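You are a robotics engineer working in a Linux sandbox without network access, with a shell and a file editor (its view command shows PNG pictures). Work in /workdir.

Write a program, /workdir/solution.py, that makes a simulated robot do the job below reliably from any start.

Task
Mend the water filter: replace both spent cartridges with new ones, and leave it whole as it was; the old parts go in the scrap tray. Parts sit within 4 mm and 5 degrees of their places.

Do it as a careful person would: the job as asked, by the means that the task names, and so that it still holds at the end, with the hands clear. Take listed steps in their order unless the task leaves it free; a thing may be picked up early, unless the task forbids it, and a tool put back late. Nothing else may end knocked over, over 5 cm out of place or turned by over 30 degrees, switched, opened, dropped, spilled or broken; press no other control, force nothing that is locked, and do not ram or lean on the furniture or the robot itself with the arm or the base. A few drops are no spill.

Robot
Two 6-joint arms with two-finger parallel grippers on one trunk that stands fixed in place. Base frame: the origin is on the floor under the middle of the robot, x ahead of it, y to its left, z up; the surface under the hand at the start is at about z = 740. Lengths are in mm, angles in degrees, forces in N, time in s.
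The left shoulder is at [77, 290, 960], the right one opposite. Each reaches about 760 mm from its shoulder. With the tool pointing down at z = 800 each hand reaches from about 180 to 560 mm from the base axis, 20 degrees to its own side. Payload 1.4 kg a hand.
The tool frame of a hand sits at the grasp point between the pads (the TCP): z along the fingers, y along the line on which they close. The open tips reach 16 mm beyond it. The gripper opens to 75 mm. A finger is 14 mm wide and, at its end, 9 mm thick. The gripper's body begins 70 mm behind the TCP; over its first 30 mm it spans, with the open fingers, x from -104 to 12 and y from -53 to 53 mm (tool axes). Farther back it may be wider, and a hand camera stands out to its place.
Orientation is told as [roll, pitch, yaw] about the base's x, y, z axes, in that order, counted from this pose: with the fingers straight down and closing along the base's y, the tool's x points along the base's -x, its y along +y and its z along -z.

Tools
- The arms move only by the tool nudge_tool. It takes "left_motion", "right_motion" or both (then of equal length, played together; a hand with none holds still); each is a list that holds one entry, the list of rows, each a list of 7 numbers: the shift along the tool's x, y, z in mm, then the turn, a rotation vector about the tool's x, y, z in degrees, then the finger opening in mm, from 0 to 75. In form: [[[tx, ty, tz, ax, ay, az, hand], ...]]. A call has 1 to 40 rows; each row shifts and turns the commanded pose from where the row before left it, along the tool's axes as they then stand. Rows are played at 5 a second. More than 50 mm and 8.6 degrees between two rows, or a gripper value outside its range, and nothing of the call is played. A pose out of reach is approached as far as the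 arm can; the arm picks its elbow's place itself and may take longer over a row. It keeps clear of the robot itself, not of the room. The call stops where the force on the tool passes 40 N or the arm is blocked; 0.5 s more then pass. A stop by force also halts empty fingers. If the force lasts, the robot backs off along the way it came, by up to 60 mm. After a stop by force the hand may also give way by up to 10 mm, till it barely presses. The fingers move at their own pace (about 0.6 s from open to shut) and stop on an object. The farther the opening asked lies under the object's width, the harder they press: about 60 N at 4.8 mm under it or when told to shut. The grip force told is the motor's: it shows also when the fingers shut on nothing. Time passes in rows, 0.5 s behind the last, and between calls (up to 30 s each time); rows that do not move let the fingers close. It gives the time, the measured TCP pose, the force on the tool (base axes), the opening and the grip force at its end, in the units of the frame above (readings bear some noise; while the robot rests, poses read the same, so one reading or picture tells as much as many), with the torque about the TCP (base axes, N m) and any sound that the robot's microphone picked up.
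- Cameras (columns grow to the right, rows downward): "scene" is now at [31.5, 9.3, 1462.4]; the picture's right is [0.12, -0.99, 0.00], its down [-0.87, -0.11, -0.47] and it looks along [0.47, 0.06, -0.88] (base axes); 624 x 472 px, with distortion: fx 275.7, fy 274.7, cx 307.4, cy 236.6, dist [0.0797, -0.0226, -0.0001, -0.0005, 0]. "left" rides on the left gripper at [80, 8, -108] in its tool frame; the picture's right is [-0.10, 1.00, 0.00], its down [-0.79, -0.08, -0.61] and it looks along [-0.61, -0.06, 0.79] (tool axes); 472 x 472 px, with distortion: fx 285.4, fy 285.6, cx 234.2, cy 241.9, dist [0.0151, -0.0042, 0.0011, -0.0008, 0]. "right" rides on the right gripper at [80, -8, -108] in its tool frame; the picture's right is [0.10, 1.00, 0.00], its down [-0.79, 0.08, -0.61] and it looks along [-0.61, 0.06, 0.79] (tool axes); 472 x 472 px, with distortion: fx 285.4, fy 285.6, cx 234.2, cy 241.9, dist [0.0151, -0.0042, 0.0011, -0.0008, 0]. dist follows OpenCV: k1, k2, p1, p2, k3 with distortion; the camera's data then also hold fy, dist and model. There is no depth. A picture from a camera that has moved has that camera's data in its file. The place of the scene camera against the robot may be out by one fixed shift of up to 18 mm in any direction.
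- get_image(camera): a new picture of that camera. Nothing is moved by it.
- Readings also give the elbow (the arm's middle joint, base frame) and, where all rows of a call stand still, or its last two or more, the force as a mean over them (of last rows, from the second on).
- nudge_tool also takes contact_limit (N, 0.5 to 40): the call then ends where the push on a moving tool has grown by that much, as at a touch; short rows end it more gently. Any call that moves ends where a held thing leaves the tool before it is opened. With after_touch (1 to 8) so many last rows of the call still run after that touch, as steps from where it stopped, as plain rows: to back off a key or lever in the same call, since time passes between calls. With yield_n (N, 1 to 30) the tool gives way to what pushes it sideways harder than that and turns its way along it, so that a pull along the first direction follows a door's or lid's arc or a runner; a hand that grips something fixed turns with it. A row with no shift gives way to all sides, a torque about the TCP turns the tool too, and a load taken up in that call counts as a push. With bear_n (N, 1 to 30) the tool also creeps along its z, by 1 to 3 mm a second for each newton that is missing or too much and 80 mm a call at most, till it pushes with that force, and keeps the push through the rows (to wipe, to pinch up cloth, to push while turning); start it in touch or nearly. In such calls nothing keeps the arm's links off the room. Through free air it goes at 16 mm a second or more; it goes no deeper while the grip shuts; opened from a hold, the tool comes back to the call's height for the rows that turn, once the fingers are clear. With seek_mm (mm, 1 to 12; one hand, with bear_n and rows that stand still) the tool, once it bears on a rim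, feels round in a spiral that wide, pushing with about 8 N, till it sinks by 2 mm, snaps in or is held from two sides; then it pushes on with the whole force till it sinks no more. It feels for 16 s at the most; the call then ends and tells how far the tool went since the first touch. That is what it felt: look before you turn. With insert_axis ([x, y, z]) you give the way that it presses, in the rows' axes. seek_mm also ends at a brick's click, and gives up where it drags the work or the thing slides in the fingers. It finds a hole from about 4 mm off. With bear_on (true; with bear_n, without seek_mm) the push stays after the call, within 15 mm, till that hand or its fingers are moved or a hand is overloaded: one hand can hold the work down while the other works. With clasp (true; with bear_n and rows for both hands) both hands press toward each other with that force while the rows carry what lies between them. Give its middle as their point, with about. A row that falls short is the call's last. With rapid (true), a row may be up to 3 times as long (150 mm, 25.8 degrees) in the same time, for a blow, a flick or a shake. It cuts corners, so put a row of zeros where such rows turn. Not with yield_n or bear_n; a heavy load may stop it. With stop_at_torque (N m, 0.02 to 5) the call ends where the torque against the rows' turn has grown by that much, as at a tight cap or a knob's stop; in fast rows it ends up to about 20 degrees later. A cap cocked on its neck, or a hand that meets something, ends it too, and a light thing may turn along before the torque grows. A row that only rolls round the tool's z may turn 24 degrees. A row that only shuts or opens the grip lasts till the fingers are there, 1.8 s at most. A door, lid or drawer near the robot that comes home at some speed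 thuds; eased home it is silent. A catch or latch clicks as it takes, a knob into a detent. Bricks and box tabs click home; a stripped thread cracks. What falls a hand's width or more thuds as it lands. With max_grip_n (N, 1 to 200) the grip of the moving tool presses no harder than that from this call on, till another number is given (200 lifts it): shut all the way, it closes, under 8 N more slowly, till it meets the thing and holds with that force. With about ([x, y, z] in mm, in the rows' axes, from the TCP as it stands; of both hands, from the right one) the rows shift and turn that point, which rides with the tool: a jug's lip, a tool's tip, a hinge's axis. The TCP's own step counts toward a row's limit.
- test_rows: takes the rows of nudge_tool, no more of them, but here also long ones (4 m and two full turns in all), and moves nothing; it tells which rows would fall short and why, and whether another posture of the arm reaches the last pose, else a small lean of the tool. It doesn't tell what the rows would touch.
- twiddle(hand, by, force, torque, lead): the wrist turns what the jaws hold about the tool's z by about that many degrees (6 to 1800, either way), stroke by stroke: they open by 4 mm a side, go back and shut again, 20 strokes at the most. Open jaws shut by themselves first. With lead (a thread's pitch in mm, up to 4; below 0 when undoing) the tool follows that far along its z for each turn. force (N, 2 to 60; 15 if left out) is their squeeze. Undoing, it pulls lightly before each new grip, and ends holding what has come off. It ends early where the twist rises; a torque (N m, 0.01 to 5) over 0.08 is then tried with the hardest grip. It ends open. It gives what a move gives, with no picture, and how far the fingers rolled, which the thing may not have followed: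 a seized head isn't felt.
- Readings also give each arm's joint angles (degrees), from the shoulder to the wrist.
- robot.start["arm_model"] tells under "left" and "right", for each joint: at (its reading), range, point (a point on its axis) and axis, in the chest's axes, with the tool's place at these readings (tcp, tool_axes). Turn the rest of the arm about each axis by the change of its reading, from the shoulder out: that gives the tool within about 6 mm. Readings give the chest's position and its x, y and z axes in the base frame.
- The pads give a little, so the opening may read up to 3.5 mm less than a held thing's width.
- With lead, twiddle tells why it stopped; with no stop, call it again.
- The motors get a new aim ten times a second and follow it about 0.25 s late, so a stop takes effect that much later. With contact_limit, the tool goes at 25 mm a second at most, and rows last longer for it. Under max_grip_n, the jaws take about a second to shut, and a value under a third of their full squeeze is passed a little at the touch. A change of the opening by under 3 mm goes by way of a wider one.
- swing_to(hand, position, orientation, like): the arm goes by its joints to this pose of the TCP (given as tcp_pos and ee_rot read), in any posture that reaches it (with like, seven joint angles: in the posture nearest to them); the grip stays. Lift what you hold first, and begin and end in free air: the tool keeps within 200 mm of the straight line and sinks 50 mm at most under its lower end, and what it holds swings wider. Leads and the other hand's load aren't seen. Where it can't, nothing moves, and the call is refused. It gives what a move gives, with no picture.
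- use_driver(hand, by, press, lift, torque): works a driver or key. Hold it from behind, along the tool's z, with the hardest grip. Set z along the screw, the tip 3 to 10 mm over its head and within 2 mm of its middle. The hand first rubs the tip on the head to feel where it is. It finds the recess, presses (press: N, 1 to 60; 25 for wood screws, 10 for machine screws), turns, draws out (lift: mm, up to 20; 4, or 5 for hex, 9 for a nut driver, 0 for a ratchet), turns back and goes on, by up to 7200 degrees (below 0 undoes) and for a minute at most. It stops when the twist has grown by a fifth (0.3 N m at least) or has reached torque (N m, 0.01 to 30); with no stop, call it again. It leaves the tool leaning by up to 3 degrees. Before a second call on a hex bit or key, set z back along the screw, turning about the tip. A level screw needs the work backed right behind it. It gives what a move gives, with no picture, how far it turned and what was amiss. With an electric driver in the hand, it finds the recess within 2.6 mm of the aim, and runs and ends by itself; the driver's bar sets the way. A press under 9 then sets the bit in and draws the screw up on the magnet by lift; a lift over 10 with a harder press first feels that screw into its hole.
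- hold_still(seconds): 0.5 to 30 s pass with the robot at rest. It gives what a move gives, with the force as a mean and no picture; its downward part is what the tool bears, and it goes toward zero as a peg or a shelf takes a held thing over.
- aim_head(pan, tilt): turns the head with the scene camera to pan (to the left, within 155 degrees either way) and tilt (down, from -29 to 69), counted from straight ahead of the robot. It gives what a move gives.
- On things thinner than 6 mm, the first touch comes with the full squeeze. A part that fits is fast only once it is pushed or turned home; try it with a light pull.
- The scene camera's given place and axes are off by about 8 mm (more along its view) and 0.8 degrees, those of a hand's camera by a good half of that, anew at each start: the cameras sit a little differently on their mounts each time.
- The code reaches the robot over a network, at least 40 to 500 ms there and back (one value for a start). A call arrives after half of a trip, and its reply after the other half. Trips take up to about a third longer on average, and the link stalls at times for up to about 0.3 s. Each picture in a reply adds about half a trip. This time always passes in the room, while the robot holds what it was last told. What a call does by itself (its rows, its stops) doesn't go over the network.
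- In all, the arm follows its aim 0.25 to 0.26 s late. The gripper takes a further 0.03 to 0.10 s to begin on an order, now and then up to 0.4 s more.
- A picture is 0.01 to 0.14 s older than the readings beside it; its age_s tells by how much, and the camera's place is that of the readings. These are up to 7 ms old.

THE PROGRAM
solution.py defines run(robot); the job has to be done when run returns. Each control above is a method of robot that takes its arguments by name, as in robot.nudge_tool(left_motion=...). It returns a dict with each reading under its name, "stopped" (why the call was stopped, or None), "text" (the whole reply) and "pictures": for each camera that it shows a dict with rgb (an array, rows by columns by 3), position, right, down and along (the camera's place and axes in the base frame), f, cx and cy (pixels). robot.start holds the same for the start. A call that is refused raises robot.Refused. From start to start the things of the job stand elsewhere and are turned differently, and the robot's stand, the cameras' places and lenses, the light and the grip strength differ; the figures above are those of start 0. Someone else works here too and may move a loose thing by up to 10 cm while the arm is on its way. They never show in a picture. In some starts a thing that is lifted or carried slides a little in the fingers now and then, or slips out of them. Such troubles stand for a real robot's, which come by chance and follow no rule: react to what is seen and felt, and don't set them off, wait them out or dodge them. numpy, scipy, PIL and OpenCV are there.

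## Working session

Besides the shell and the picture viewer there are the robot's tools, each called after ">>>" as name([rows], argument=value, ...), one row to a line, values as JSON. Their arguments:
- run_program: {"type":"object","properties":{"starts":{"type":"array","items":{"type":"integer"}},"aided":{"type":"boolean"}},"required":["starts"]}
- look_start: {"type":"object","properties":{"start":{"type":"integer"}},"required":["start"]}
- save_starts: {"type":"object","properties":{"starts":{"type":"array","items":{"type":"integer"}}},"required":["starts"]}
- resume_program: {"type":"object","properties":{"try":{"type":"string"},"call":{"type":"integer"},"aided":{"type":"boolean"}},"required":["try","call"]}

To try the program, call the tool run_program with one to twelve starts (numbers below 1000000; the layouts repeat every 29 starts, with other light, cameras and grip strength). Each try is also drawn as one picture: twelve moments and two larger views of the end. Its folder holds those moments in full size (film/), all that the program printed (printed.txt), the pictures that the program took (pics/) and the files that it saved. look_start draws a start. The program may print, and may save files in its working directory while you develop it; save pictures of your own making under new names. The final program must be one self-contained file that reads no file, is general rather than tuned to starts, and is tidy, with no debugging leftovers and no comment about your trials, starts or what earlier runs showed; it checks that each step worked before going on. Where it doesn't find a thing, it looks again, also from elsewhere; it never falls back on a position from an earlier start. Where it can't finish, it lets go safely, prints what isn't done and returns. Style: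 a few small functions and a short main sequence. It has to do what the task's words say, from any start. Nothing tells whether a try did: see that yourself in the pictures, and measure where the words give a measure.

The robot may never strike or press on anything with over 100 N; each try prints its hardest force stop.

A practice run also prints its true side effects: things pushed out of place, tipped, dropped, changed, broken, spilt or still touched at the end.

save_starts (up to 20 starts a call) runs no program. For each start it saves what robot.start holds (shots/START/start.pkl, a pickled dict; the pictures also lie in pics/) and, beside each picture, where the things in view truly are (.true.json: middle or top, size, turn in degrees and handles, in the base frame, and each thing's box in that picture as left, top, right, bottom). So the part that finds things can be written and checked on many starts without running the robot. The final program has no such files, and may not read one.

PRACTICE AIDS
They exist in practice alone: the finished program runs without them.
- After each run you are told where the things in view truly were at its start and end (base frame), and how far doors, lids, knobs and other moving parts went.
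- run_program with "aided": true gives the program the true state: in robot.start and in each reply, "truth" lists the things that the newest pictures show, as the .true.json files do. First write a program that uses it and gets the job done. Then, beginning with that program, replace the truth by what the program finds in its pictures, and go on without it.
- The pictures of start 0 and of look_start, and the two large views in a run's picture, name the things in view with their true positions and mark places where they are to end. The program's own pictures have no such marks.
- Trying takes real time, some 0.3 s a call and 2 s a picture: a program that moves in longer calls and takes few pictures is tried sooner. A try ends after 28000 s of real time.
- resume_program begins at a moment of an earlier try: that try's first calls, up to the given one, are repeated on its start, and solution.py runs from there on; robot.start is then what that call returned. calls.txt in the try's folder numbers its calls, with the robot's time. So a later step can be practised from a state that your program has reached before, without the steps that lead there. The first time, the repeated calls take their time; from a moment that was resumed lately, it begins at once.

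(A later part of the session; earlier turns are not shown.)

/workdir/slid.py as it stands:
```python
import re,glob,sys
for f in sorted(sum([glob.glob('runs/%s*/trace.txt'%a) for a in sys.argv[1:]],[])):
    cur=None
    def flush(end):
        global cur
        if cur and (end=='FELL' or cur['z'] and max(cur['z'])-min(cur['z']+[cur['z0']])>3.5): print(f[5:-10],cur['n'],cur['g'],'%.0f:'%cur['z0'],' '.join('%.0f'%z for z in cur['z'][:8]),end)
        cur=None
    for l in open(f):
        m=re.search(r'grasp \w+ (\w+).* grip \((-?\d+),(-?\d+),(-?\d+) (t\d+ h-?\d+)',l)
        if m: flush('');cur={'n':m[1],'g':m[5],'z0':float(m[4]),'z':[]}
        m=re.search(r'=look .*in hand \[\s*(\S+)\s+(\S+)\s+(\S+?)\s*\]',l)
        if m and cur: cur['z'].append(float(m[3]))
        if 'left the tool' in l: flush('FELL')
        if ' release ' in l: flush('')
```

```bash
cd /workdir; python3 slid.py 03 04 | cut -c1-110 | tail -90
```

```text
031_start45 hood t30 h90 141: 142 147 147 148 147 148 148 148 
032_start118 fresh t35 h0 -15: -54 -54 -17 -16 -16 -16 -16 -16 
032_start119 fresh t35 h0 -15: -56 -56 -16 -16 -16 -16 -16 -16 
032_start123 fresh t35 h0 -15: -16 -16 -15 -11 -10 -11 -11 
032_start123 hood t40 h180 140: 140 146 147 147 147 146 147 147 
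032_start125 hood t40 h90 140: 148 148 148 
032_start125 fresh t35 h0 -15: 10 11 12 11 12 11 12 
032_start125 hood t40 h90 140: 142 154 154 154 154 FELL
032_start126 hood t30 h90 141: 141 148 148 153 153 153 153 153 
032_start128 hood t50 h90 139: 141 147 147 
032_start128 hood t50 h90 139:  FELL
033_start132 hood t40 h90 140: 141 145 145 
033_start132 spent t35 h0 -15: -2 -2 -2 -2 -2 
033_start133 hood t30 h90 141: 141 FELL
033_start134 fresh t35 h0 -15: -54 -54 -16 -17 -16 -17 -17 -17 
033_start135 hood t40 h180 140: 139 FELL
033_start135 spent t15 h0 -15: -15 FELL
033_start136 hood t30 h90 141: 143 146 147 
033_start136 spent t35 h0 -15: 15 15 15 15 15 
033_start136 fresh t70 h0 -16: -12 -11 -11 -11 -11 -11 -11 
033_start137 fresh t35 h0 -15: -54 -54 -16 -16 -15 -16 -16 -16 
033_start138 hood t60 h90 138: 140 147 147 
033_start138 fresh t65 h0 -50:  FELL
033_start139 hood t50 h90 139: 142 142 143 
034_start133 hood t30 h-90 141:  FELL
034_start133 hood t30 h-90 141: 141 147 147 147 148 147 147 
035_start133 hood t40 h-90 140: 139 141 142 142 142 142 
038_start145 fresh t15 h0 -15: -48 -48 -15 -15 -15 -15 -15 -15 
038_start145 hood t30 h180 141: 141 141 141 134 135 130 135 138 
038_start146 spent t25 h0 -15: -2 FELL
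038_start147 fresh t35 h0 -15: -52 -52 -16 -15 -15 -15 -15 -15 
038_start148 fresh t35 h0 -15: -56 -56 -16 -16 -16 -16 -16 -16 
038_start149 spent t55 h0 -16: -14 -13 -14 -12 -12 
038_start163 fresh t35 h0 -15: -53 -53 -16 -10 -9 -10 -9 -10 
038_start166 fresh t35 h0 -15: -55 -55 -16 -16 -16 -16 -16 -15 
038_start167 spent t55 h0 -16: -15 -15 -15 -8 -8 
038_start167 hood t60 h90 138: 138 144 145 144 144 145 144 145 
039_start170 hood t30 h180 141: 140 150 150 
039_start171 hood t40 h90 140:  FELL
039_start171 hood t40 h90 140: 140 146 146 
039_start171 hood t40 h90 140: 147 156 157 156 156 156 156 155 
039_start172 hood t30 h90 141: 141 156 156 FELL
039_start172 hood t30 h90 141:  FELL
039_start174 fresh t15 h0 -15: -46 -46 -15 -15 -15 -15 -15 -15 
039_start175 fresh t125 h0 -54:  FELL
039_start175 fresh t45 h0 -15: -54 -54 -16 -14 -14 -13 -13 -13 
039_start176 spent t15 h0 -15: 18 18 19 18 18 
039_start176 spent t35 h0 -15: -14 -11 -11 -12 -12 
039_start176 fresh t110 h0 -53:  FELL
039_start176 fresh t35 h0 -15: -54 -54 -16 -12 -11 -11 -11 -11 
039_start176 hood t30 h90 141:  FELL
039_start177 fresh t35 h0 -15: -55 -55 -16 -13 -12 -11 -11 -11 
039_start178 hood t60 h90 138: 140 146 146 
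039_start178 spent t55 h0 -16: -17 -11 -11 -12 -12 
039_start178 fresh t35 h0 -15: -12 -12 -11 -12 -12 -13 -12 
039_start181 hood t40 h180 140: 139 144 144 144 144 144 144 144 
040_start186 spent t25 h0 -15: -5 -4 -4 -4 -4 
040_start186 fresh t45 h0 -15: -2 1 2 2 2 2 2 
040_start187 hood t30 h90 141: 142 148 147 148 147 148 147 148 
040_start192 spent t25 h0 -15: 7 9 9 9 9 
040_start192 fresh t35 h0 -15: 8 8 8 8 8 8 8 
040_start192 fresh t110 h0 -53:  FELL
041_start104 hood t30 h90 141: 141 141 146 
041_start104 fresh t35 h0 -15: 6 7 7 7 7 7 7 
041_start104 hood t30 h90 141: 142 148 147 148 148 148 148 
041_start107 hood t30 h90 141: 142 148 148 
041_start107 fresh t35 h0 -15: 6 6 7 6 7 6 6 
041_start125 hood t40 h90 140: 140 147 147 
041_start133 fresh t35 h0 -15: -16 -10 -10 -11 -11 -10 -10 
041_start133 hood t30 h90 141: 141 143 144 143 144 143 144 144 
041_start135 hood t40 h180 140:  FELL
041_start135 hood t40 h180 140:  FELL
041_start135 hood t50 h180 139:  FELL
041_start135 hood t50 h180 139:  FELL
041_start135 hood t50 h180 139: 141 FELL
041_start138 hood t60 h90 138: 138 138 138 138 138 138 138 149 
041_start145 fresh t15 h0 -15: -47 -47 -14 -14 -15 -14 -14 -14 
041_start146 spent t35 h0 -15: 19 FELL
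041_start192 hood t30 h90 141: 143 146 147 
041_start192 spent t25 h0 -15: -16 -12 -12 -12 -11 
041_start192 fresh t35 h0 -15: -53 -54 -16 -16 -15 -16 -16 -16 
041_start192 hood t30 h90 141: 140 146 146 146 146 146 146 146 
041_start45 hood t40 h90 140: 141 145 145 
041_start45 hood t40 h90 140: 140 148 148 148 147 148 148 148 
041_start89 hood t30 h90 141: 142 147 147 
041_start89 fresh t35 h0 -15: -52 -52 -16 -15 -15 -15 -15 -15 
041_start89 hood t30 h90 141: 141 152 154 153 153 152 153 152 
```

```bash
cd /workdir; cat src/p4.py src/p5.py
```

```text
# --------------------------------------------------------------------- map

PLAY = np.array([1.2, 1.2, 1.2, 0.3, 0.3, 0.3])


class Map:
    """A Kalman filter over six numbers for each name: the errors of the arms and cameras, the poses of things.

    The pose of a thing counts from its carrier: the filter, a hand, or (None) the room.
    """

    def __init__(self, start):
        self.first, self.slot, self.carrier, self.mount = {}, {}, {}, {}
        self.mean, self.cov = np.zeros(0), np.zeros((0, 0))
        self.joints, self.width = {side: np.zeros(6) for side in SIDES}, {}
        self.put("scene", (12, 12, 15, 0.8, 0.8, 0.8))
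        for side in SIDES:
            self.mount[side] = inv(read_tool(start, side)) @ camera_pose(start["pictures"][side])
            self.put(side + " camera", (3.5, 3.5, 6, 0.3, 0.3, 0.3))
            self.put(side + " foot", (5, 5, 3, 0.25, 0.25, 0.3), turn(y=-0.85))
            self.put(side + " joints", (0.4, 0.5, 0.6, 2, 2.5, 2))
            self.put(side + " sag", (0.01, 1, 1.5, 2.5, 4, 2), mean=(0, 0.3, 0.5, 2, 6, 0))
            self.put(side + " play", PLAY)
        self.note(start)

    def note(self, reply):
        """Take the readings of a reply. The play of an arm, the rest of its error, changes as it moves."""
        for side in SIDES:
            q, slot = angles(side, read_tool(reply, side)), self.slot[side + " play"]
            kept = np.exp(-norm(q - self.joints[side]) / 30)
            self.mean[slot] *= kept
            self.cov[slot] *= kept
            self.cov[:, slot] *= kept
            self.loosen(side + " play", PLAY * np.sqrt(1 - kept ** 2))
            self.joints[side], self.width[side] = q, reply[side + "_width"]

    def put(self, name, spread, pose=np.eye(4), mean=0):
        """Begin anew with the numbers of a name."""
        if name not in self.slot:
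            self.slot[name] = np.arange(6) + len(self.mean)
            self.mean, self.cov = np.pad(self.mean, (0, 6)), np.pad(self.cov, (0, 6))
        slot = self.slot[name]
        self.first[name], self.mean[slot] = pose, mean
        self.cov[slot], self.cov[:, slot] = 0, 0
        self.loosen(name, spread)

    def loosen(self, name, spread):
        """Be less sure of the numbers of a name."""
        self.cov[self.slot[name], self.slot[name]] += np.square(spread)

    def numbers(self, name):
        return self.mean[self.slot[name]]

    def pose(self, name):
        return self.first[name] @ from_six(self.numbers(name))

    def set(self, name, spread, place, carrier=None):
        """Record that a thing is at this place in the room, and what carries it."""
        self.put(name, spread, inv(self.place(carrier)) @ place)
        self.carrier[name] = carrier

    def take(self, name, side, grip):
        """Record that a hand holds a thing with the tool at this pose from it."""
        self.set(name, (1, 1, 1, 0.7, 0.7, 0.7), self.place(side) @ inv(grip), side)

    def let_go(self, name):
        self.set(name, np.full(6, 3), self.place(name))

    def slides(self, name):
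        """The two steps by which a held thing gives most easily: downward, and round the line of the jaws."""
        pose, down = self.pose(name), -self.place(self.carrier[name])[2, :3] * (1, 0, 1)
        return np.array([to_six(inv(pose) @ motion @ pose) for motion in (shift(*down), turn(y=1))])

    def give(self, name, amount):
        """Allow for a held thing having given by this much."""
        slides, slot = self.slides(name), self.slot[name]
        self.cov[np.ix_(slot, slot)] += slides.T @ slides * amount ** 2
        self.loosen(name, np.hypot(0.17 * amount, np.repeat((0.2, 0.1), 3)))

    def place(self, name):
        """The pose of a thing or a tool in the room."""
        if name in SIDES:
            return self.tool(name, self.joints[name])
        return self.place(self.carrier[name]) @ self.pose(name) if name else np.eye(4)

    def load(self, carrier):
        """The things that a carrier bears."""
        return [name for name in self.carrier if self.carrier[name] == carrier]

    def bulk(self, names):
        return [apply(self.place(name), solid) for name in names for solid in kind_of(name).bulk]

    def foot(self, side):
        """How an arm as a whole is displaced from where it is said to stand."""
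        return shift(*shoulder(side)) @ self.pose(side + " foot") @ shift(*-shoulder(side))

    def joint_errors(self, side, q):
        """By how much each joint truly is beyond its reading: a fixed offset, and sag under the hand's weight."""
        droop = -levers(side, q, (-35, 0, -95))[:, 2]
        return self.numbers(side + " joints") + self.numbers(side + " sag") * droop

    def tool(self, side, q):
        """Where the tool truly is when the joints read q."""
        return self.foot(side) @ chain(side, q + self.joint_errors(side, q))[0] @ self.pose(side + " play")

    def reading(self, side, pose):
        """What the joints read when the tool truly is at this pose."""
        q = angles(side, inv(self.foot(side)) @ pose @ inv(self.pose(side + " play")))
        return q - self.joint_errors(side, q)

    def eye(self, view):
        """The pose of the camera of the newest view."""
        if view.camera == "scene":
            return view.told @ self.pose("scene")
        return self.place(view.camera) @ self.mount[view.camera] @ self.pose(view.camera + " camera")

    def expect(self, view, name):
        """The pose of a thing or a tool in a view, and how it changes with each number of the map.

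        The errors of the camera's arm and of the carrier count, unless these are one and the same.
        """
        pose, slopes = inv(self.eye(view)) @ self.place(name), np.zeros((6, len(self.mean)))
        sources = {view.camera} ^ {self.carrier.get(name)}
        for key in self.slot:
            if key == name or key.split()[0] in sources:
                for index in self.slot[key]:
                    self.mean[index] += 0.05
                    slopes[:, index] = to_six(inv(self.eye(view) @ pose) @ self.place(name)) / 0.05
                    self.mean[index] -= 0.05
        return pose, slopes

    def learn(self, expected, slopes, found, limit=40):
        """Take in a fit, unless it is more of a surprise than the limit allows."""
        miss = to_six(inv(expected) @ found.pose)
        blur = np.repeat([0.3 + 0.05 * norm(miss[:3]), 0.15 + 0.05 * norm(miss[3:])], 3)
        spread = slopes @ self.cov @ slopes.T + np.diag(blur ** 2)
        weight = inv(np.eye(6) + found.information @ spread)
        pull = weight @ (found.vector + found.information @ miss)
        surprise = pull @ (spread + inv(found.information + np.eye(6) * 1e-3)) @ pull
        if surprise > limit:
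            return False
        gain = self.cov @ slopes.T
        self.mean = self.mean + gain @ pull
        self.cov = self.cov - gain @ weight @ found.information @ gain.T
        self.cov = (self.cov + self.cov.T) / 2
        return True

    def ground(self, name):
        """Take in that a loose thing does not reach into the table."""
        up, slope = self.first[name][2, :3], np.zeros(len(self.mean))
        for _ in range(4):
            corners = np.vstack(kind_of(name).bulk) @ from_six(self.numbers(name))[:3, :3].T
            corner = min(corners, key=up.dot)
            depth = TABLE - self.place(name)[2, 3] - up @ corner
            if depth > 2:
                slope[self.slot[name]] = np.r_[up, np.radians(np.cross(corner, up))]
                gain = self.cov @ slope / (slope @ self.cov @ slope + 1)
                self.mean, self.cov = self.mean + gain * depth, self.cov - np.outer(gain, slope @ self.cov)


# ------------------------------------------------------------------- sight

SPENT, FRESH = ["spent 1", "spent 2"], ["fresh 1", "fresh 2"]
THINGS = ["filter", "tray", "leaflet", "holder", "hood"] + FRESH + SPENT
MOUNTED = dict(zip(SPENT + ["hood"], SOCKETS + [HOOD_SEAT]))
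WEIGHTS = {"white": 0.5, "grey": 0.5, "clear": 0.2}
ENOUGH = 0.62
CELL = 10
GRID = box(range(160, 800, CELL), range(-900, 600, CELL), [TABLE])


def quality(found, looks):
    """The share of an outline that the picture bears out; faint edges count less."""
    weights = np.array([WEIGHTS.get(colour, 1) for _, colour in looks])
    return (found.agreed @ weights) / (found.shown @ weights + 6)


def even_quality(found):
    """The share of an outline that the picture bears out, with each solid counting the same."""
    return np.mean(found.agreed / (found.shown + 6))


def onto_ray(pose, point, origin, ray):
    """Slide a pose over the table until a point of it lies on a ray."""
    point = apply(pose, point)
    return shift(*origin + ray * (point[2] - origin[2]) / min(ray[2], -0.01) - point) @ pose


def promise(view, pose, layers, depth):
    """A quick rating of a pose: are the colours right just inside its outline, and other outside?"""
    spots, normals, colours, _ = outline(view, pose, layers)
    pixels, step = view.project(apply(pose, spots)), normals * depth
    change = view.image[view.cells(pixels - step)] - view.image[view.cells(pixels + step)]
    plain = contrast(change[:, None], colours)[:, 0] > np.where(np.isin(colours, PALE), 0.04, 0.07)
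    right = view.shows(colours, pixels - step) & plain
    return right.sum() / (len(right) + 3)


def telling(view, pose, looks, others, hidden):
    """The layers of a thing that have the colour by which it is sought."""
    layers = layered(view, pose, looks, others, hidden)
    return [layer for layer in layers if layer[1] == layers[0][1]]


def in_view(view, pose, looks, others):
    """Is most of the outline of a thing's telling solids unhidden?"""
    shown = outline(view, pose, telling(view, pose, looks, others, view.hidden))[0]
    return len(shown) > 4 + 0.55 * len(outline(view, pose, telling(view, pose, looks, [], view.hidden * 0))[0])


class Sight:
    """Takes pictures and keeps the map up to date with them.

    It also knows which points of the grid were seen bare, and which things were missed where the map has them.
    """

    def __init__(self, robot, world):
        self.robot, self.map = robot, world
        self.bare, self.doubted, self.stray = np.zeros(len(GRID), bool), set(), 190
        self.tuned = {"scene"}

    def parts(self, name):
        """The things that move as one with this one, with their poses from it."""
        if name != "filter":
            return {name: np.eye(4)}
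        mounted = {part: self.map.pose(part) for part in self.map.load(name)} if name in self.map.slot else MOUNTED
        return {**mounted, name: np.eye(4)}

    def looks(self, name):
        """The coloured solids of a thing and its parts, those of its telling colour first."""
        looks = [(apply(pose, corners), colour) for part, pose in self.parts(name).items()
                 for corners, colour in kind_of(part).looks]
        return sorted(looks, key=lambda solid: solid[1] != kind_of(name).looks[0][1])

    def others(self, view, name, shade=None):
        """The solids of all other things in the camera's frame; with a shade, only those of that colour."""
        eye = inv(self.map.eye(view))
        places = {other: eye @ self.map.place(other) for other in self.map.carrier if other not in self.parts(name)}
        return [apply(places[other], corners) for other in places for corners, colour in kind_of(other).looks
                if colour == shade or not shade and colour != "clear"]

    def picture(self, camera):
        for side in SIDES:
            self.map.loosen(side + " play", PLAY / 4)
        return View(camera, self.robot.get_image(camera=camera)["pictures"][camera])

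    def lock_on(self, view, name, looks, seeds, enough):
        """Fit something from several starts around where it is expected, and learn from the best fit."""
        expected, slopes = self.map.expect(view, name)
        doubt = slopes @ self.map.cov @ slopes.T * 4
        fits = [fit(view, seed @ expected, looks, [], doubt, 14) for seed in seeds]
        found = max(fits, key=lambda found: quality(found, looks))
        return quality(found, looks) > enough and self.map.learn(expected, slopes, found, 60)

    def check_camera(self, side):
        """Find how a hand's camera sits, from the outline of its own fingers."""
        looks = [(corners, "black") for corners in jaws(FINGER_LOOKS, self.map.width[side])]
        seeds = [shift(*seed) for seed in itertools.product((-4, 4), (-4, 4), (-9, 0, 9))]
        return self.lock_on(self.picture(side), side, looks, seeds, 0.4)

    def tune(self, view):
        """An arm's errors are large at first: its camera is trusted only once it has found the filter."""
        if view.camera not in self.tuned:
            seeds = [turn(*seed) for seed in itertools.product(range(-8, 9, 4), repeat=2)]
            locked = "filter" in self.map.carrier and self.lock_on(view, "filter", self.looks("filter"), seeds, ENOUGH)
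            if locked or self.search(view, "filter"):
                self.tuned.add(view.camera)
        return view.camera in self.tuned

    def hide_arms(self, view):
        eye = inv(self.map.eye(view))
        for side in SIDES:
            solids = arm_bulk(side, self.map.place(side), self.map.width[side])
            for solid in solids[:5] if side == view.camera else solids:
                view.paint(view.hidden, apply(eye, solid))

    def note_bare_table(self, view):
        cells = view.cells(view.project(apply(inv(self.map.eye(view)), GRID)))
        white = view.masks[COLOURS.index("white")][cells] & (view.image[cells].mean(1) > 0.8)
        self.bare |= white & (view.hidden[cells] == 0)

    def bareness(self, point, radius):
        """The share of a disc on the table that was seen bare."""
        return self.bare[norm((GRID - point)[:, :2], axis=1) < radius].sum() / (np.pi * (radius / CELL) ** 2)

    def look(self, camera, wanted=(), stray=190):
        """Take a picture, follow the things in it and seek the wanted ones that far around; gives the things seen."""
        view, self.stray = self.picture(camera), stray
        self.hide_arms(view)
        if not self.tune(view):
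            return []
        known = [name for name in THINGS if name in self.map.carrier and self.map.carrier[name] != "filter"]
        scores = {name: self.follow(view, name) for name in known}
        seen = [name for name in scores if scores[name] == 1]
        for name in THINGS:
            if name not in seen and not self.map.carrier.get(name):
                due = name not in scores or self.should_show(view, name)
                missed = due and scores.get(name, 1) < 0.35
                if missed:
                    self.doubted.add(name)
                if (missed or name in wanted and (due or name in self.doubted)) and self.search(view, name):
                    seen.append(name)
        for name in self.map.load(None):
            self.map.ground(name)
        self.note_bare_table(view)
        seen = [part for name in seen for part in self.parts(name)]
        self.doubted -= set(seen)
        return seen

    def should_show(self, view, name):
        return in_view(view, inv(self.map.eye(view)) @ self.map.place(name), self.looks(name), self.others(view, name))

    def refit_slid(self, view, name, expected, doubt, found):
        """Try whether a held thing has slid or swung in the fingers; gives the better fit."""
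        looks, others, slides = self.looks(name), self.others(view, name), self.map.slides(name)
        fits = [fit(view, expected @ from_six(seed @ slides), looks, others, doubt + slides.T @ slides * 30, 12)
                for seed in itertools.product((0, 7, 14, 22, 30), (-12, 0, 12))]
        slid = max(fits, key=even_quality)
        if even_quality(slid) > max(even_quality(found) + 0.08, 0.5):
            self.map.give(name, 10)
            return slid
        return found

    def follow(self, view, name):
        """Fit a thing where the map has it; gives 1 if it is there, else the quality of the fit."""
        looks, others, held = self.looks(name), self.others(view, name), self.map.carrier[name]
        spread = kind_of(name).stances[0][2]
        if held:
            self.map.give(name, 0.7)
        expected, slopes = self.map.expect(view, name)
        doubt = slopes @ self.map.cov @ slopes.T * 4 + np.diag(spread) ** 2 / (400 if held else 50)
        reach = min(3 + np.sqrt(np.trace(doubt[:3, :3])) * view.focal[0] / norm(expected[:3, 3]) / 2, 16)
        found = fit(view, expected, looks, others, doubt, reach)
        if held == view.camera and quality(found, looks) < 0.8:
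            found = self.refit_slid(view, name, expected, doubt, found)
        trusted = held or reach < 10 or in_view(view, found.pose, looks, others)
        if quality(found, looks) < (0.5 if held else ENOUGH) or not trusted:
            return quality(found, looks)
        if self.map.learn(expected, slopes, found):
            return 1
        if held in (None, view.camera):
            self.map.set(name, np.full(6, 4) if held else spread, self.map.place(name), held)
        return int(self.map.learn(*self.map.expect(view, name), found))

    def patches(self, view, name):
        """Rays to the patches of a thing's telling colour that nothing else accounts for, and their scale."""
        (corners, colour), eye = self.looks(name)[0], self.map.eye(view)
        scale = np.ptp(corners, axis=0)[:2].mean() * view.focal[0] / max(eye[2, 3] - TABLE - 60, 100) / 4
        taken = view.hidden.copy()
        for points in self.others(view, name, colour):
            view.paint(taken, points)
        blurred = cv2.GaussianBlur(np.float32(view.masks[COLOURS.index(colour)] & (taken == 0)), (0, 0), scale)
        peaks = (blurred == cv2.dilate(blurred, np.ones((9, 9)))) & (blurred > 0.08) & (blurred < 0.97)
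        peaks = sorted(np.argwhere(peaks), key=lambda peak: -blurred[tuple(peak)])
        return [eye[:3, :3] @ view.ray(peak[::-1]) for peak in peaks[:14]], scale

    def plausible(self, name, place):
        """A thing is on the table, not turned round or far from where the map has it, and no mere drawing."""
        known = self.map.place(name) if name in self.map.carrier else shift(*place[:3, 3]) @ turn(z=-90)
        near = norm((place - known)[:2, 3]) < self.stray and (name in SPENT + FRESH or place[:3, 0] @ known[:3, 0] > 0)
        real = name not in FRESH or "leaflet" in self.map.carrier
        return near and real and 150 < place[0, 3] < 850 and abs(place[1, 3]) < 850

    def candidates(self, view, name):
        """Fits of a thing in each of its stances on the patches of its colour: (score, fit, guess, spread)."""
        looks, others, eye = self.looks(name), self.others(view, name), self.map.eye(view)
        rays, scale = self.patches(view, name)
        middles = [corners.mean(0) for corners, colour in looks if colour == looks[0][1]][:2]
        slack = 0.7 if view.camera in self.tuned else np.repeat((100, 16), 3)

        def rating(guess):
            return promise(view, guess, layered(view, guess, looks, [], view.hidden), 1 + scale / 3)

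        for rank, (stance, turns, spread) in enumerate(kind_of(name).stances):
            guesses = [onto_ray(shift(z=TABLE) @ turn(z=angle) @ stance, middle, eye[:3, 3], ray)
                       for ray, middle, angle in itertools.product(rays, middles, turns)]
            guesses = [inv(eye) @ guess for guess in guesses if self.plausible(name, guess)]
            for guess in sorted(guesses, key=rating)[-8:]:
                found = fit(view, guess, looks, others, np.diag(np.square(spread) + slack), max(4, scale))
                yield quality(found, looks) - 0.03 * rank, found, eye @ guess, np.array(spread)

    def search(self, view, name):
        """Seek a thing anywhere in a view; gives whether it was found."""
        looks, others = self.looks(name), self.others(view, name)
        fits = sorted(self.candidates(view, name), key=lambda item: -item[0])
        for score, found, guess, spread in fits:
            if (score > max(ENOUGH, fits[0][0] - 0.15) and in_view(view, found.pose, looks, others)
                    and self.has_room(name, self.map.eye(view) @ found.pose)
                    and promise(view, found.pose, telling(view, found.pose, looks, others, view.hidden), 2) > 0.6):
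                return self.record(view, name, found, guess, spread)
        return False

    def has_room(self, name, place):
        """Could a thing be at this place without being inside another? Some things fit into the hood."""
        rest = [other for other in self.map.carrier if other not in self.parts(name)
                and not ("hood" in (name, other) and {name, other} & {"filter", *SPENT, *FRESH})]
        return not rest or gap([apply(place, solid) for solid in kind_of(name).bulk], self.map.bulk(rest)) > -15

    def record(self, view, name, found, guess, spread):
        """Take in a thing found by a search: where the map had it after all, or at a new place."""
        if name in self.map.carrier and self.map.learn(*self.map.expect(view, name), found):
            return True
        parts, step = self.parts(name), to_six(inv(guess) @ self.map.eye(view) @ found.pose)
        self.map.set(name, spread * np.where(spread > 5, 4, 1), guess @ from_six(step * (spread > 5)))
        for part in list(parts)[:-1]:
            self.map.set(part, np.zeros(6), self.map.place(name) @ parts[part], name)
        return self.map.learn(*self.map.expect(view, name), found, np.inf)
```

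```bash
cd /workdir; ls runs/041_start146 runs/041_start146/film | head -40; tail -30 runs/041_start146/trace.txt | cut -c1-200; cat fuzz2.py; cat dev.py | head -150
```

```text
runs/041_start146:
calls.txt
film
film.png
log.pkl
ov
pics
printed.txt
solution.py
states.pkl
trace.txt

runs/041_start146/film:
00_0s.png
01_18s.png
02_39s.png
03_59s.png
04_79s.png
05_97s.png
06_123s.png
07_152s.png
08_183s.png
09_217s.png
10_263s.png
11_307s.png
120  259   =look left fir sp2 try let fr2 ERR spent2(-3,-4,-0|-1) tray(-5,-2,-0|-1) leaflet(-1,-5,1|-1)
120  259   pick spent 2
120  259    TROUBLE no hand can take spent 2
120  259  recover 
124  266  scrap spent 2
125  267   =travel (467,158,1031 t25 h-19) l miss [-0.6 -0.2 -0.5] [-0.1  0.1 -0.2] F[-1  0 -1] w75.2
126  267   =look left fir sp2 let hor(-1,-2,0|0) fr2 ERR spent2(-2,-4,-0|-1) leaflet(-1,-5,1|-1)
126  267   pick spent 2
126  267    TROUBLE no hand can take spent 2
126  267  recover 
130  274  scrap spent 2
131  275   =travel (468,158,1031 t25 h-19) l miss [-0.4 -0.7 -0.6] [-0.1  0.1  0. ] F[-4  1 -4] w75.2
132  275   =look left fir sp2 let hor fr2 ERR spent2(-2,-4,-0|-1) leaflet(-1,-5,1|-1)
132  275   pick spent 2
132  275    TROUBLE no hand can take spent 2
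132  275  recover 
136  282  scrap spent 2
137  284   =travel (549,130,950 t25 h-19) l miss [-1.4 -1.3  0.9] [ 0.3  0.1 -0.1] F[-5  1 -2] w75.2
138  284   =look left fir sp2 let fr2 ERR spent2(-2,-4,-1|-1) leaflet(-1,-5,1|-1)
138  284   pick spent 2
138  284    TROUBLE no hand can take spent 2
138  284  recover 
142  291  scrap spent 2
143  296   =travel (478,104,893 t55 h1) l miss [-0.8  2.  -2.8] [0.  0.9 0.2] F[ 1  0 -1] w75.2
144  296   =look left fir sp2(-1,1,1|1) fr2 ERR spent2(-3,-3,1|-1)
144  296   pick spent 2
144  296    TROUBLE no hand can take spent 2
144  296  let_go 
144  296   recover 
149  307   =travel (250,420,1040 t10 h30) l miss [ 0.4 -3.   1.4] [-0.2  0.2  0.2] F[-2 -2 -2] w75.2
"""kinematic test: a cartridge that has rolled against something"""
from fuzz import *
import collections
def trial(seed):
    P=layout(seed);g=np.random.default_rng(seed+999);t=P['tray'][:3,3];n='fresh 2';del P[n]
    def G_(p): return min(gap(blk(n,p),blk(b,P[b])) for b in P)
    while 1:
        a=g.uniform(0,360) if g.random()<.5 else g.choice([0,90,180,270])+bearing(P['filter'][:3,0])+g.normal(0,4)
        p=shift(*t+(g.uniform(-105,160),g.uniform(90,480),0))@turn(z=a)@shift(46,0,22)@turn(y=90)
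        if G_(p)<1: continue
        d=g.choice([-2,2])
        for k in range(30):
            if G_(p@shift(y=d))<0: break
            p=p@shift(y=d)
        else: continue
        break
    near=min(P,key=lambda b:gap(blk(n,p),blk(b,P[b])));P[n]=p;sim.true_poses=lambda i:P
    def run(robot):
        job=lib.Job(robot);job.sight.look('scene')
        for a in job.arms.values(): a.rest()
        job.map.set('hood',np.zeros(6),shift(*t+(50,-250,0)))
        for k,s in enumerate(SPENT): job.map.set(s,np.zeros(6),shift(*t+(-40+80*k,46,26))@turn(x=-90))
        job.map.set('fresh 1',np.zeros(6),job.map.place('filter')@SOCKETS[0],'filter')
        job.notes.append('seed %d at %s %s h%.0f:'%(seed,near,apply(p,(0,0,-46))[:2].round(),bearing(p[:3,2])))
        lib.persist(job,lib.install)
    lib.run=run;sim.main(0)
for s in (range(int(A[1]),int(A[2])) if A[0]=='r' else map(int,A)): trial(s)
"""development wrapper: logs calls, traces steps, saves overlays"""
from off import *
import os,traceback
def pack(r):
    r=dict(r)
    if r.get('pictures'): r['pictures']={c:{**p,'rgb':cv2.imencode('.png',p['rgb'])[1]} for c,p in r['pictures'].items()}
    return r
def unpack(r):
    r=dict(r)
    if r.get('pictures'): r['pictures']={c:{**p,'rgb':cv2.imdecode(p['rgb'],1)} for c,p in r['pictures'].items()}
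    return r
class Rec:
    def __init__(s,robot): s.r=robot;s.start=robot.start;s.Refused=robot.Refused;s.log=[('start',{},pack(robot.start))];s.last=robot.start;s.truth=None
    def __getattr__(s,n):
        def f(**k):
            if len(s.log)>G.limit: raise RuntimeError('call limit')
            try: r=getattr(s.r,n)(**k)
            except s.Refused as e: say('!! REFUSED',e);s.log.append((n,k,{'refused':str(e)}));raise
            s.log.append((n,k,pack(r)))
            if n!='get_image':
                s.last=r
                if r['stopped'] or r.get('heard') or 'reach' in r['text'] or 'short' in r['text']: say('!!',r['stopped'],r.get('heard'),r['text'][:300].split('time_s')[0].replace('\n',' ') if not r.get('heard') or r['stopped'] else '')
            if 'truth' in r: s.truth=r['truth']
            return r
        return f
    def save(s): pickle.dump(s.log,open('log.pkl','wb'));pickle.dump(G.states,open('states.pkl','wb'))
class G: states={};limit=450;rob=None;out=None;depth=0;ov=True;job=None
def say(*a):
    print('%3d %4.0f %s'%(len(G.rob.log)-1,G.rob.last['time_s'],' '*G.depth),*a,file=G.out,flush=True)
def ps(p): return '(%.0f,%.0f,%.0f t%.0f h%.0f)'%(*p[:3,3],180-lean(p),bearing(p[:3,2]))
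def hp(s): p=s.map.place('hood');return '%s h%.0f l%.0f'%(apply(p,(0,0,69.5)),bearing(p[:3,2]),lean(p))
def wrap(owner,name,before=None,after=None):
    f=getattr(owner,name)
    def g(*a,**k):
        if before: say(name,before(*a,**k))
        G.depth+=bool(before)
        try: r=f(*a,**k)
        except (Trouble,ValueError,cv2.error) as t:
            if before and not getattr(t,'said',0):
                say('TROUBLE',t if isinstance(t,Trouble) else 'CRASH '+repr(t));t.said=1
                if not isinstance(t,Trouble): traceback.print_exc()
            raise
        finally: G.depth-=bool(before)
        if after: say('='+name,after(r,*a,**k))
        return r
    g.__name__=name;setattr(owner,name,g)
def force(a): return 'F%s w%.1f'%(np.round(G.rob.last[a.side+'_wrist_force']).astype(int),a.map.width[a.side])
def miss(a,p): return '%s miss %s %s'%(a.side[0],a.pose()[:3,3]-p[:3,3],to_six(inv(p)@a.pose())[3:])+' '+force(a)
def looked(r,s,camera,wanted=(),stray=0):
    m=s.map;n=len(G.rob.log)-1
    if G.ov: cv2.imwrite('ov/%03d.jpg'%n,overlay(s,1),[1,88])
    d=[]
    for k in m.carrier:
        if k in r and m.carrier[k]!='filter':
            P=m.place(k);e=P[:3,3]-G.before[k][:3,3] if k in G.before else None
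            d.append(k[:2]+k[-1]+('NEW(%.0f,%.0f,%.0f l%.0f)'%(*P[:3,3],lean(P)) if e is None else '(%.0f,%.0f,%.0f|%.0f)'%(*e,norm(to_six(inv(P)@G.before[k])[3:5])) if norm(e)>1.5 else '')+('[in hand %s l%.0f]'%(inv(m.pose(k))[:3,3],lean(P)) if m.carrier[k] else ''))
    t=''
    if G.rob.truth:
        E=errors(m,G.rob.truth);c=E['filter'][0]*(1,1,0) if 'filter' in E else 0
        t=' ERR '+fmt({k:(e-c,a) for k,(e,a) in E.items() if k in r and (norm(e-c)>4 or abs(a)>2.5)})
    return camera+' '+' '.join(d)+(' DOUBT %s'%s.doubted if s.doubted else '')+t
def install():
    f=Sight.look
    def look(s,camera,wanted=(),stray=190):
        G.states[len(G.rob.log)]=pickle.dumps((s.map,s.doubted,camera,list(wanted)))
        G.before={k:s.map.place(k) for k in s.map.carrier};return f(s,camera,wanted,stray)
    Sight.look=look
    wrap(Sight,'look',None,looked);wrap(Sight,'check_camera',None,lambda r,s,side:'%s %s %s'%(side,r,s.map.mean[s.map.slot[side+' camera']]))
    for n in 'survey take_off_hood scrap install put_on_hood let_go'.split(): wrap(lib,n,lambda job,*a:(setattr(G,'job',job),' '.join(a))[1])
    wrap(lib,'mount',lambda job,name,seats:'%s %s'%(name,[np.round(offset(job,name,s),1) for s in seats]))
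    for n in 'pick hand_over'.split(): wrap(Job,n,lambda s,name,*a:name)
    wrap(Job,'grasp',lambda s,arm,name,grip,spin:'%s %s %s grip %s'%(arm.side,name,ps(s.map.place(name)@spin@grip.pose),ps(grip.pose)))
    wrap(Job,'release',lambda s,arm:'%s at %s lean %.0f'%(arm.held(),s.map.place(arm.held())[:3,3],lean(s.map.place(arm.held()))))
    wrap(Job,'recover',lambda s:'');wrap(Job,'shove_hood',lambda s,o:hp(s),lambda r,s,o:hp(s))
    wrap(Arm,'travel',None,lambda r,a,p:ps(p)+' '+miss(a,p));wrap(Arm,'move',None,lambda r,a,p,*k,**kk:ps(p)+' '+miss(a,p))
    wrap(Arm,'settle',None,lambda r,a,p,*k,**kk:miss(a,p));wrap(Arm,'jaws',None,lambda r,a,o:'%s %s'%(o,force(a)))
    wrap(Arm,'push',None,lambda r,a,f,*k:'%s z%.1f %s'%(f,a.pose()[2,3],force(a)))
install()
def main(robot,out=None,ov=True):
    G.rob=Rec(robot);G.out=out or open('trace.txt','w');G.ov=ov;os.makedirs('ov',exist_ok=True);t=time.process_time()
    try: lib.run(G.rob)
    except Exception: traceback.print_exc(file=G.out);traceback.print_exc(limit=-3)
    finally:
        if not out: G.rob.save();print(*[' '.join(l.split()[:1]+l.split()[3:])[:60]+';' for l in open('trace.txt') if 'TROUBLE' in l][:12])
        print('calls',len(G.rob.log),'t',G.rob.last['time_s'],'cpu %.0f'%(time.process_time()-t))
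class Replay:
    class Refused(Exception): pass
    class End(BaseException): pass
    def __init__(s,run,stop=None):
        s.L=pickle.load(open(f'/workdir/runs/{run}/log.pkl','rb'))[:stop and stop+1];s.start=unpack(s.L[0][2]);s.k=0
    def __getattr__(s,n):
        def f(**k):
            s.k+=1
            if s.k>=len(s.L): raise s.End()
            m,kk,r=s.L[s.k]
            if m!=n or set(kk)!=set(k) or n=='get_image' and kk!=k: print('DIVERGED at',s.k,n,m);raise s.End()
            if 'refused' in r: raise s.Refused(r['refused'])
            return unpack(r)
        return f
def replay(run,stop=None,quiet=True):
    os.chdir('/tmp')
    try: main(Replay(run,stop),open('/tmp/trace.txt','w') if quiet else sys.stdout,False)
    except Replay.End: pass
    os.chdir('/workdir');return G.job

def state(run,call):
    """a Sight as it was before the look at this call"""
    L=pickle.load(open(f'/workdir/runs/{run}/log.pkl','rb'));m,d,c,w=pickle.loads(pickle.load(open(f'/workdir/runs/{run}/states.pkl','rb'))[call])
    S=Sight(Fake(unpack(L[call][2])),m);S.doubted=d;S.tuned|=set(SIDES) if call>16 else set()
    class R: log=[0]*(call+1);last={'time_s':0};truth=L[call][2].get('truth')
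    G.rob=R;G.out=sys.stdout;G.ov=False
    return S,c,w

def resume(robot,m,bare=None,skip=(),stop=None):
    """go on from a resumed moment with a map from a traced run"""
    class Start:
        start=dict(robot.start)
    J=lib.Job
    def make(rob):
        job=J.__new__(J);job.robot=rob;job.map=m;job.sight=Sight(rob,m);job.sight.tuned|=set(SIDES)
        job.arms={s:Arm(rob,m,s) for s in SIDES};job.troubles=0;job.grip=hood_grips()[0];job.origin=None;job.eyes=[]
        for s in SIDES:
            r=rob.swing_to(hand=s,position=list(rob.start[s+'_tcp_pos']),orientation=list(rob.start[s+'_ee_rot']))
        m.note(r);G.job=job
        if bare is not None: job.sight.bare|=bare
        job.sight.doubted.add('hood');return job
    lib.Job=make;lib.survey=lambda job:job.sight.look('scene',['hood']) and None
    for n in skip: setattr(lib,n,lambda *a:None)
    main(robot)
```

View /workdir/runs/041_start146/ov/284.jpg

```text
The path /workdir/runs/041_start146/ov/284.jpg does not exist. Please provide a valid path.
```

```bash
cd /workdir; cat sim.py; cat fuzz.py; grep -n "spent 2" runs/041_start146/trace.txt | head -5; sed -n '/scrap spent 2/,/TROUBLE/p' runs/041_start146/trace.txt | head -30 | cut -c1-170
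```

```text
"""kinematic test of the planner on true layouts"""
from off import *
import os
def true_poses(i):
    T=lay.things(i);g=lambda n:[t for t in T if t['name']==n];P={}
    h=g('filter hood')[0];P['filter']=shift(*h['centre'][:2],740)@turn(z=h['yaw'])
    t=g('scrap tray');P['tray']=shift(*t[0]['centre'][:2],740)@turn(z=t[0]['yaw'])
    old=pickle.load(open(f'v/poses{i}.pkl','rb')) if os.path.exists(f'v/poses{i}.pkl') else {}
    fix=P['filter']@inv(old['filter']) if old else None
    for n,k in(('leaflet','filter leaflet'),('holder','cartridge holder')):
        t=g(k)
        if t: P[n]=shift(*t[0]['centre'][:2],740)@turn(z=t[0]['yaw'])
        elif n in old: P[n]=fix@old[n]
        elif n=='leaflet': P[n]=shift(h['centre'][0]+215,h['centre'][1],740)@turn(z=-90)
    for k,t in enumerate(g('fresh cartridge')):
        p=shift(*t['centre'])@shift(z=46)
        if t['tilt']>5:
            o=min((old[n] for n in FRESH),key=lambda o:norm(apply(o,(0,0,-46))-t['centre']));p=o.copy();p[:3,3]+=t['centre']-apply(o,(0,0,-46))
        P[FRESH[k]]=p
    return P
class SimRobot:
    class Refused(Exception): pass
    def __init__(s,start): s.start=start
class SimSight(Sight):
    def check_camera(s,side): return True
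    def look(s,camera,wanted=(),stray=0):
        if camera!="scene" and len(s.job.eyes)==2 and camera==s.job.eyes[1] and not s.job.notes[-1].startswith("eye") and s.map.load(s.job.eyes[0]): p=s.map.place(camera);s.job.notes.append("eye t%.0f h%.0f"%(180-lean(p),bearing(p[:3,2])))
        m=s.map;s.job.looks+=1;s.tuned|=set(SIDES)
        if not m.carrier:
            for n,p in s.P.items(): m.set(n,np.zeros(6),p)
            for n,p in MOUNTED.items(): m.set(n,np.zeros(6),m.place('filter')@p,'filter')
            f=s.P['filter'][:3,3];t=s.P['tray'][:3,3]
            s.bare=(GRID[:,0]>f[0]-120)&(GRID[:,0]<f[0]+300)&(GRID[:,1]<f[1]+380)&(GRID[:,1]>t[1]-350)
        return list(m.carrier)
class SimArm(Arm):
    def follow(s,goals,fine=1):
        s.job.rows+=len(goals)+3;s.job.calls+=1
        for q in goals:
            if np.minimum(q-LOWEST,HIGHEST-q).min()<-3: print('   OUT OF RANGE',s.side,q);break
        s.map.joints[s.side]=goals[-1];return np.zeros(6)
    def anchor(s): pass
    def push(s,f,p): s.heard='snap';s.move(shift(z=-8*(f>4.5))@s.pose())
    def jaws(s,o):
        s.opening=o;s.job.rows+=4
        s.map.width[s.side]=o if o else s.job.nextw
def patch(job,V):
    og=job.grasp
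    def grasp(arm,name,grip,spin):
        job.nextw=grip.width;p=job.map.place(name)@spin@grip.pose
        job.notes.append('%s:%s%s t%.0f h%.0f'%(name[:2],arm.side[0],'LOW' if grip.pose[2,3]<-30 and name!='hood' else 'w%d'%grip.width if name=='hood' else '',180-lean(p),bearing(p[:3,2])))
        og(arm,name,grip,spin)
    job.grasp=grasp
    orl=job.release
    def release(arm):
        p=arm.pose();job.notes.append('->(%.0f,%.0f) t%.0f h%.0f l%.0f|'%(*p[:2,3],180-lean(p),bearing(p[:3,2]),lean(job.map.place(arm.held()))))
        n=arm.held();P=job.map.place(n)
        if n=='hood' : P[2,3]=770 if P[2,3]>750 else 740
        elif n in FRESH: P[2,3]-=2
        else: P[2,3]+=4
        job.map.set(n,np.zeros(6),P,arm.side)
        orl(arm)
    job.release=release
_route=Room.route
def route(s,goal,opening,load):
    t=time.time()
    try: r=_route(s,goal,opening,load)
    except Trouble:
        p=s.map.place(s.side);print('   route fail',s.side,p[:3,3],'gap %.1f'%s.gap(p,opening,load),s.map.joints[s.side],'->',goal[:3,3],'gap %.1f'%s.gap(goal,opening,load),s.map.reading(s.side,goal));raise
    if VERB: print('   route',s.side,len(r),'%.1fs'%(time.time()-t),goal[:3,3],s.map.reading(s.side,goal))
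    return r
Room.route=route
VERB='-v' in sys.argv
def persist(job,step,*names):
    try: step(job,*names)
    except Trouble as t: print('   FAIL',step.__name__,names,t);return str(t)
lib.persist=persist
def main(i,V=False):
    st=pickle.load(open(f'shots/{i}/start.pkl','rb'));lib.Sight,lib.Arm=SimSight,SimArm
    J=lib.Job;holder=[]
    def make(robot):
        job=J(robot);job.sight.P=true_poses(i);job.sight.job=job;job.rows=job.calls=job.looks=0;job.notes=[]
        for a in job.arms.values(): a.job=job
        patch(job,V);holder.append(job);return job
    lib.Job=make;t=time.time()
    lib.print=lambda *a:0
    try: lib.run(SimRobot(st))
    finally: lib.Job=J
    job=holder[0];print(i,'%.0fs rows %d looks %d'%(time.time()-t,job.rows,job.looks),' '.join(job.notes),flush=True)
    return job
if __name__=='__main__':
    for i in [int(a) for a in sys.argv[1:] if a!='-v']: main(i)
"""kinematic planner test on random layouts"""
import sys;A=sys.argv[1:];sys.argv=sys.argv[:1]+[a for a in A if a=='-v']
import sim
from sim import *
def blk(n,p): return [apply(p,s) for s in kind_of(n).bulk]
def layout(seed):
    g=np.random.default_rng(seed);t=np.array([g.choice([335,385,435,485]),g.choice([-340,-290,-240,-240,-190,-140]),740.])
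    at=lambda x,y,a:shift(*t+(x,y,0))@turn(z=a)
    while 1:
        P={'tray':at(0,0,-90),'filter':at(g.uniform(-50,50),g.uniform(213,262),np.clip(g.normal(-88,15),-120,-55)),
           'leaflet':at(g.uniform(205,236),g.uniform(120,271),g.normal(-90,2)),'holder':at(35,440,-90)}
        lying=g.random()<.35
        if lying: P['holder']=at(g.uniform(-27,60),g.uniform(419,448),g.normal(-90,12))
        if all(gap(blk(a,P[a]),blk(b,P[b]))>3 for a in P for b in P if a<b): break
    for n in FRESH:
        while 1:
            lie=lying and n==FRESH[1]
            p=at(g.uniform(-105,205),g.uniform(330 if lie or g.random()<.5 else 100,530),g.uniform(0,360))
            p=p@(shift(46,0,22)@turn(y=90) if lie else STANDING)
            if all(gap(blk(n,p),blk(b,P[b]))>(2 if lie else 25 if b!='holder' else 10) for b in P): P[n]=p;break
    return P
def show(P):
    return 'tray %s filt %s %.0f '%(P['tray'][:2,3],P['filter'][:2,3],bearing(P['filter'][:3,0]))+' '.join('%s l%.0f h%.0f'%(apply(P[n],(0,0,-46))[:2],lean(P[n]),bearing(P[n][:3,2])) for n in FRESH)
if __name__=='__main__':
    seeds=range(int(A[1]),int(A[2])) if A[0]=='r' else [int(a) for a in A if a!='-v']
    for seed in seeds:
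        P=layout(seed);sim.true_poses=lambda i:P;print('seed',seed,show(P));lib.CHANCE=np.random.default_rng(0);sim.main(0)
85: 73  159  scrap spent 2
86: 73  159   pick spent 2
88: 74  172    grasp right spent 2 (499,73,855 t35 h31) grip (-2,0,-15 t35 h0)
109: 99  217  scrap spent 2
113:102  226   pick spent 2
 73  159  scrap spent 2
 73  159   pick spent 2
 74  172    =travel (250,420,1040 t10 h30) l miss [-1.5  0.   0.5] [-0.4  0.   0.3] F[-1 -1 -1] w75.2
 74  172    grasp right spent 2 (499,73,855 t35 h31) grip (-2,0,-15 t35 h0)
 75  174     =jaws 62 F[1 0 0] w61.9
 76  181     =travel (460,49,920 t35 h31) r miss [-2.9  1.3 -7.2] [-0.4  1.   0. ] F[4 3 1] w61.9
 77  183     =move (460,49,920 t35 h31) r miss [-2.6  0.6 -6.8] [-0.2  1.  -0. ] F[0 2 0] w61.9
 80  187     =settle r miss [-2.3  0.7 -6.4] [-0.3  0.9 -0. ] F[-1  0 -1] w61.9
 81  187     =look right fir let hor fr1 fr2 ERR 
 82  190     =move (482,63,883 t35 h31) r miss [-1.8  0.2  1.1] [0.  0.1 0.2] F[1 1 0] w61.9
 85  194     =settle r miss [-1.6 -0.2  0. ] [0.1 0.2 0.3] F[-4 -4 -1] w61.9
 86  194     =look right fir let hor fr1 ERR 
 87  197     =move (499,74,854 t35 h31) r miss [-2.  -0.8 -2.3] [ 0.2  0.4 -0. ] F[-5 -4 -1] w61.9
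 88  198     =settle r miss [-0.2  0.7  0.4] [ 0.1 -0.1  0. ] F[3 3 1] w61.9
 89  200     =jaws 0 F[-2 -3 -1] w43.0
 90  202    !! None pop 
 90  202    =move (499,74,880 t35 h31) r miss [ 1.3  0.6 -2. ] [-0.1 -0.3  0. ] F[ 0  1 -2] w43.0
 91  205    =move (499,74,910 t35 h31) r miss [ 0.4  0.5 -4.5] [ 0.1  0.1 -0. ] F[ 1  1 -2] w42.4
 92  205   =look right sp2(0,-0,-35|2)[in hand [-2.7 -0.2 18.9] l2] let hor ERR 
 93  210   !! stopped in row 9 (right hand): the held thing left the tool; the commanded pose is now the measured one None 
 93  210   TROUBLE the right arm was stopped
 99  217  scrap spent 2
100  222   =travel (250,-420,1040 t10 h-30) r miss [0.4 0.6 3.6] [ 0.4 -1.2 -0. ] F[-1  2  0] w62.1
101  226   =travel (449,112,1020 t25 h-26) l miss [-2.5 -0.5 -0.9] [0.2 0.2 0. ] F[-2  1 -2] w75.2
102  226   =look left fir sp2(101,20,-70|88) try let ERR spent2(-2,-6,-1|-0) tray(-5,-1,-0|-1)
102  226   pick spent 2
102  226    TROUBLE no hand can take spent 2
106  234  scrap spent 2
107  237   =travel (549,127,948 t25 h-20) l miss [-1.2 -1.   1.9] [ 0.1 -0.2  0. ] F[-9  3 -4] w75.2
108  237   =look left fir sp2(-1,3,3|1) let ERR spent2(-4,-3,1|-1) leaflet(-1,-4,1|-1)
```

```bash
cd /workdir; ls runs/041_start146/ov | tr '\n' ' '
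```

```text
005.jpg 007.jpg 009.jpg 012.jpg 014.jpg 016.jpg 020.jpg 024.jpg 029.jpg 032.jpg 037.jpg 043.jpg 047.jpg 049.jpg 056.jpg 061.jpg 062.jpg 065.jpg 066.jpg 072.jpg 073.jpg 081.jpg 086.jpg 092.jpg 102.jpg 108.jpg 114.jpg 120.jpg 126.jpg 132.jpg 138.jpg 144.jpg 
```

View /workdir/runs/041_start146/ov/138.jpg

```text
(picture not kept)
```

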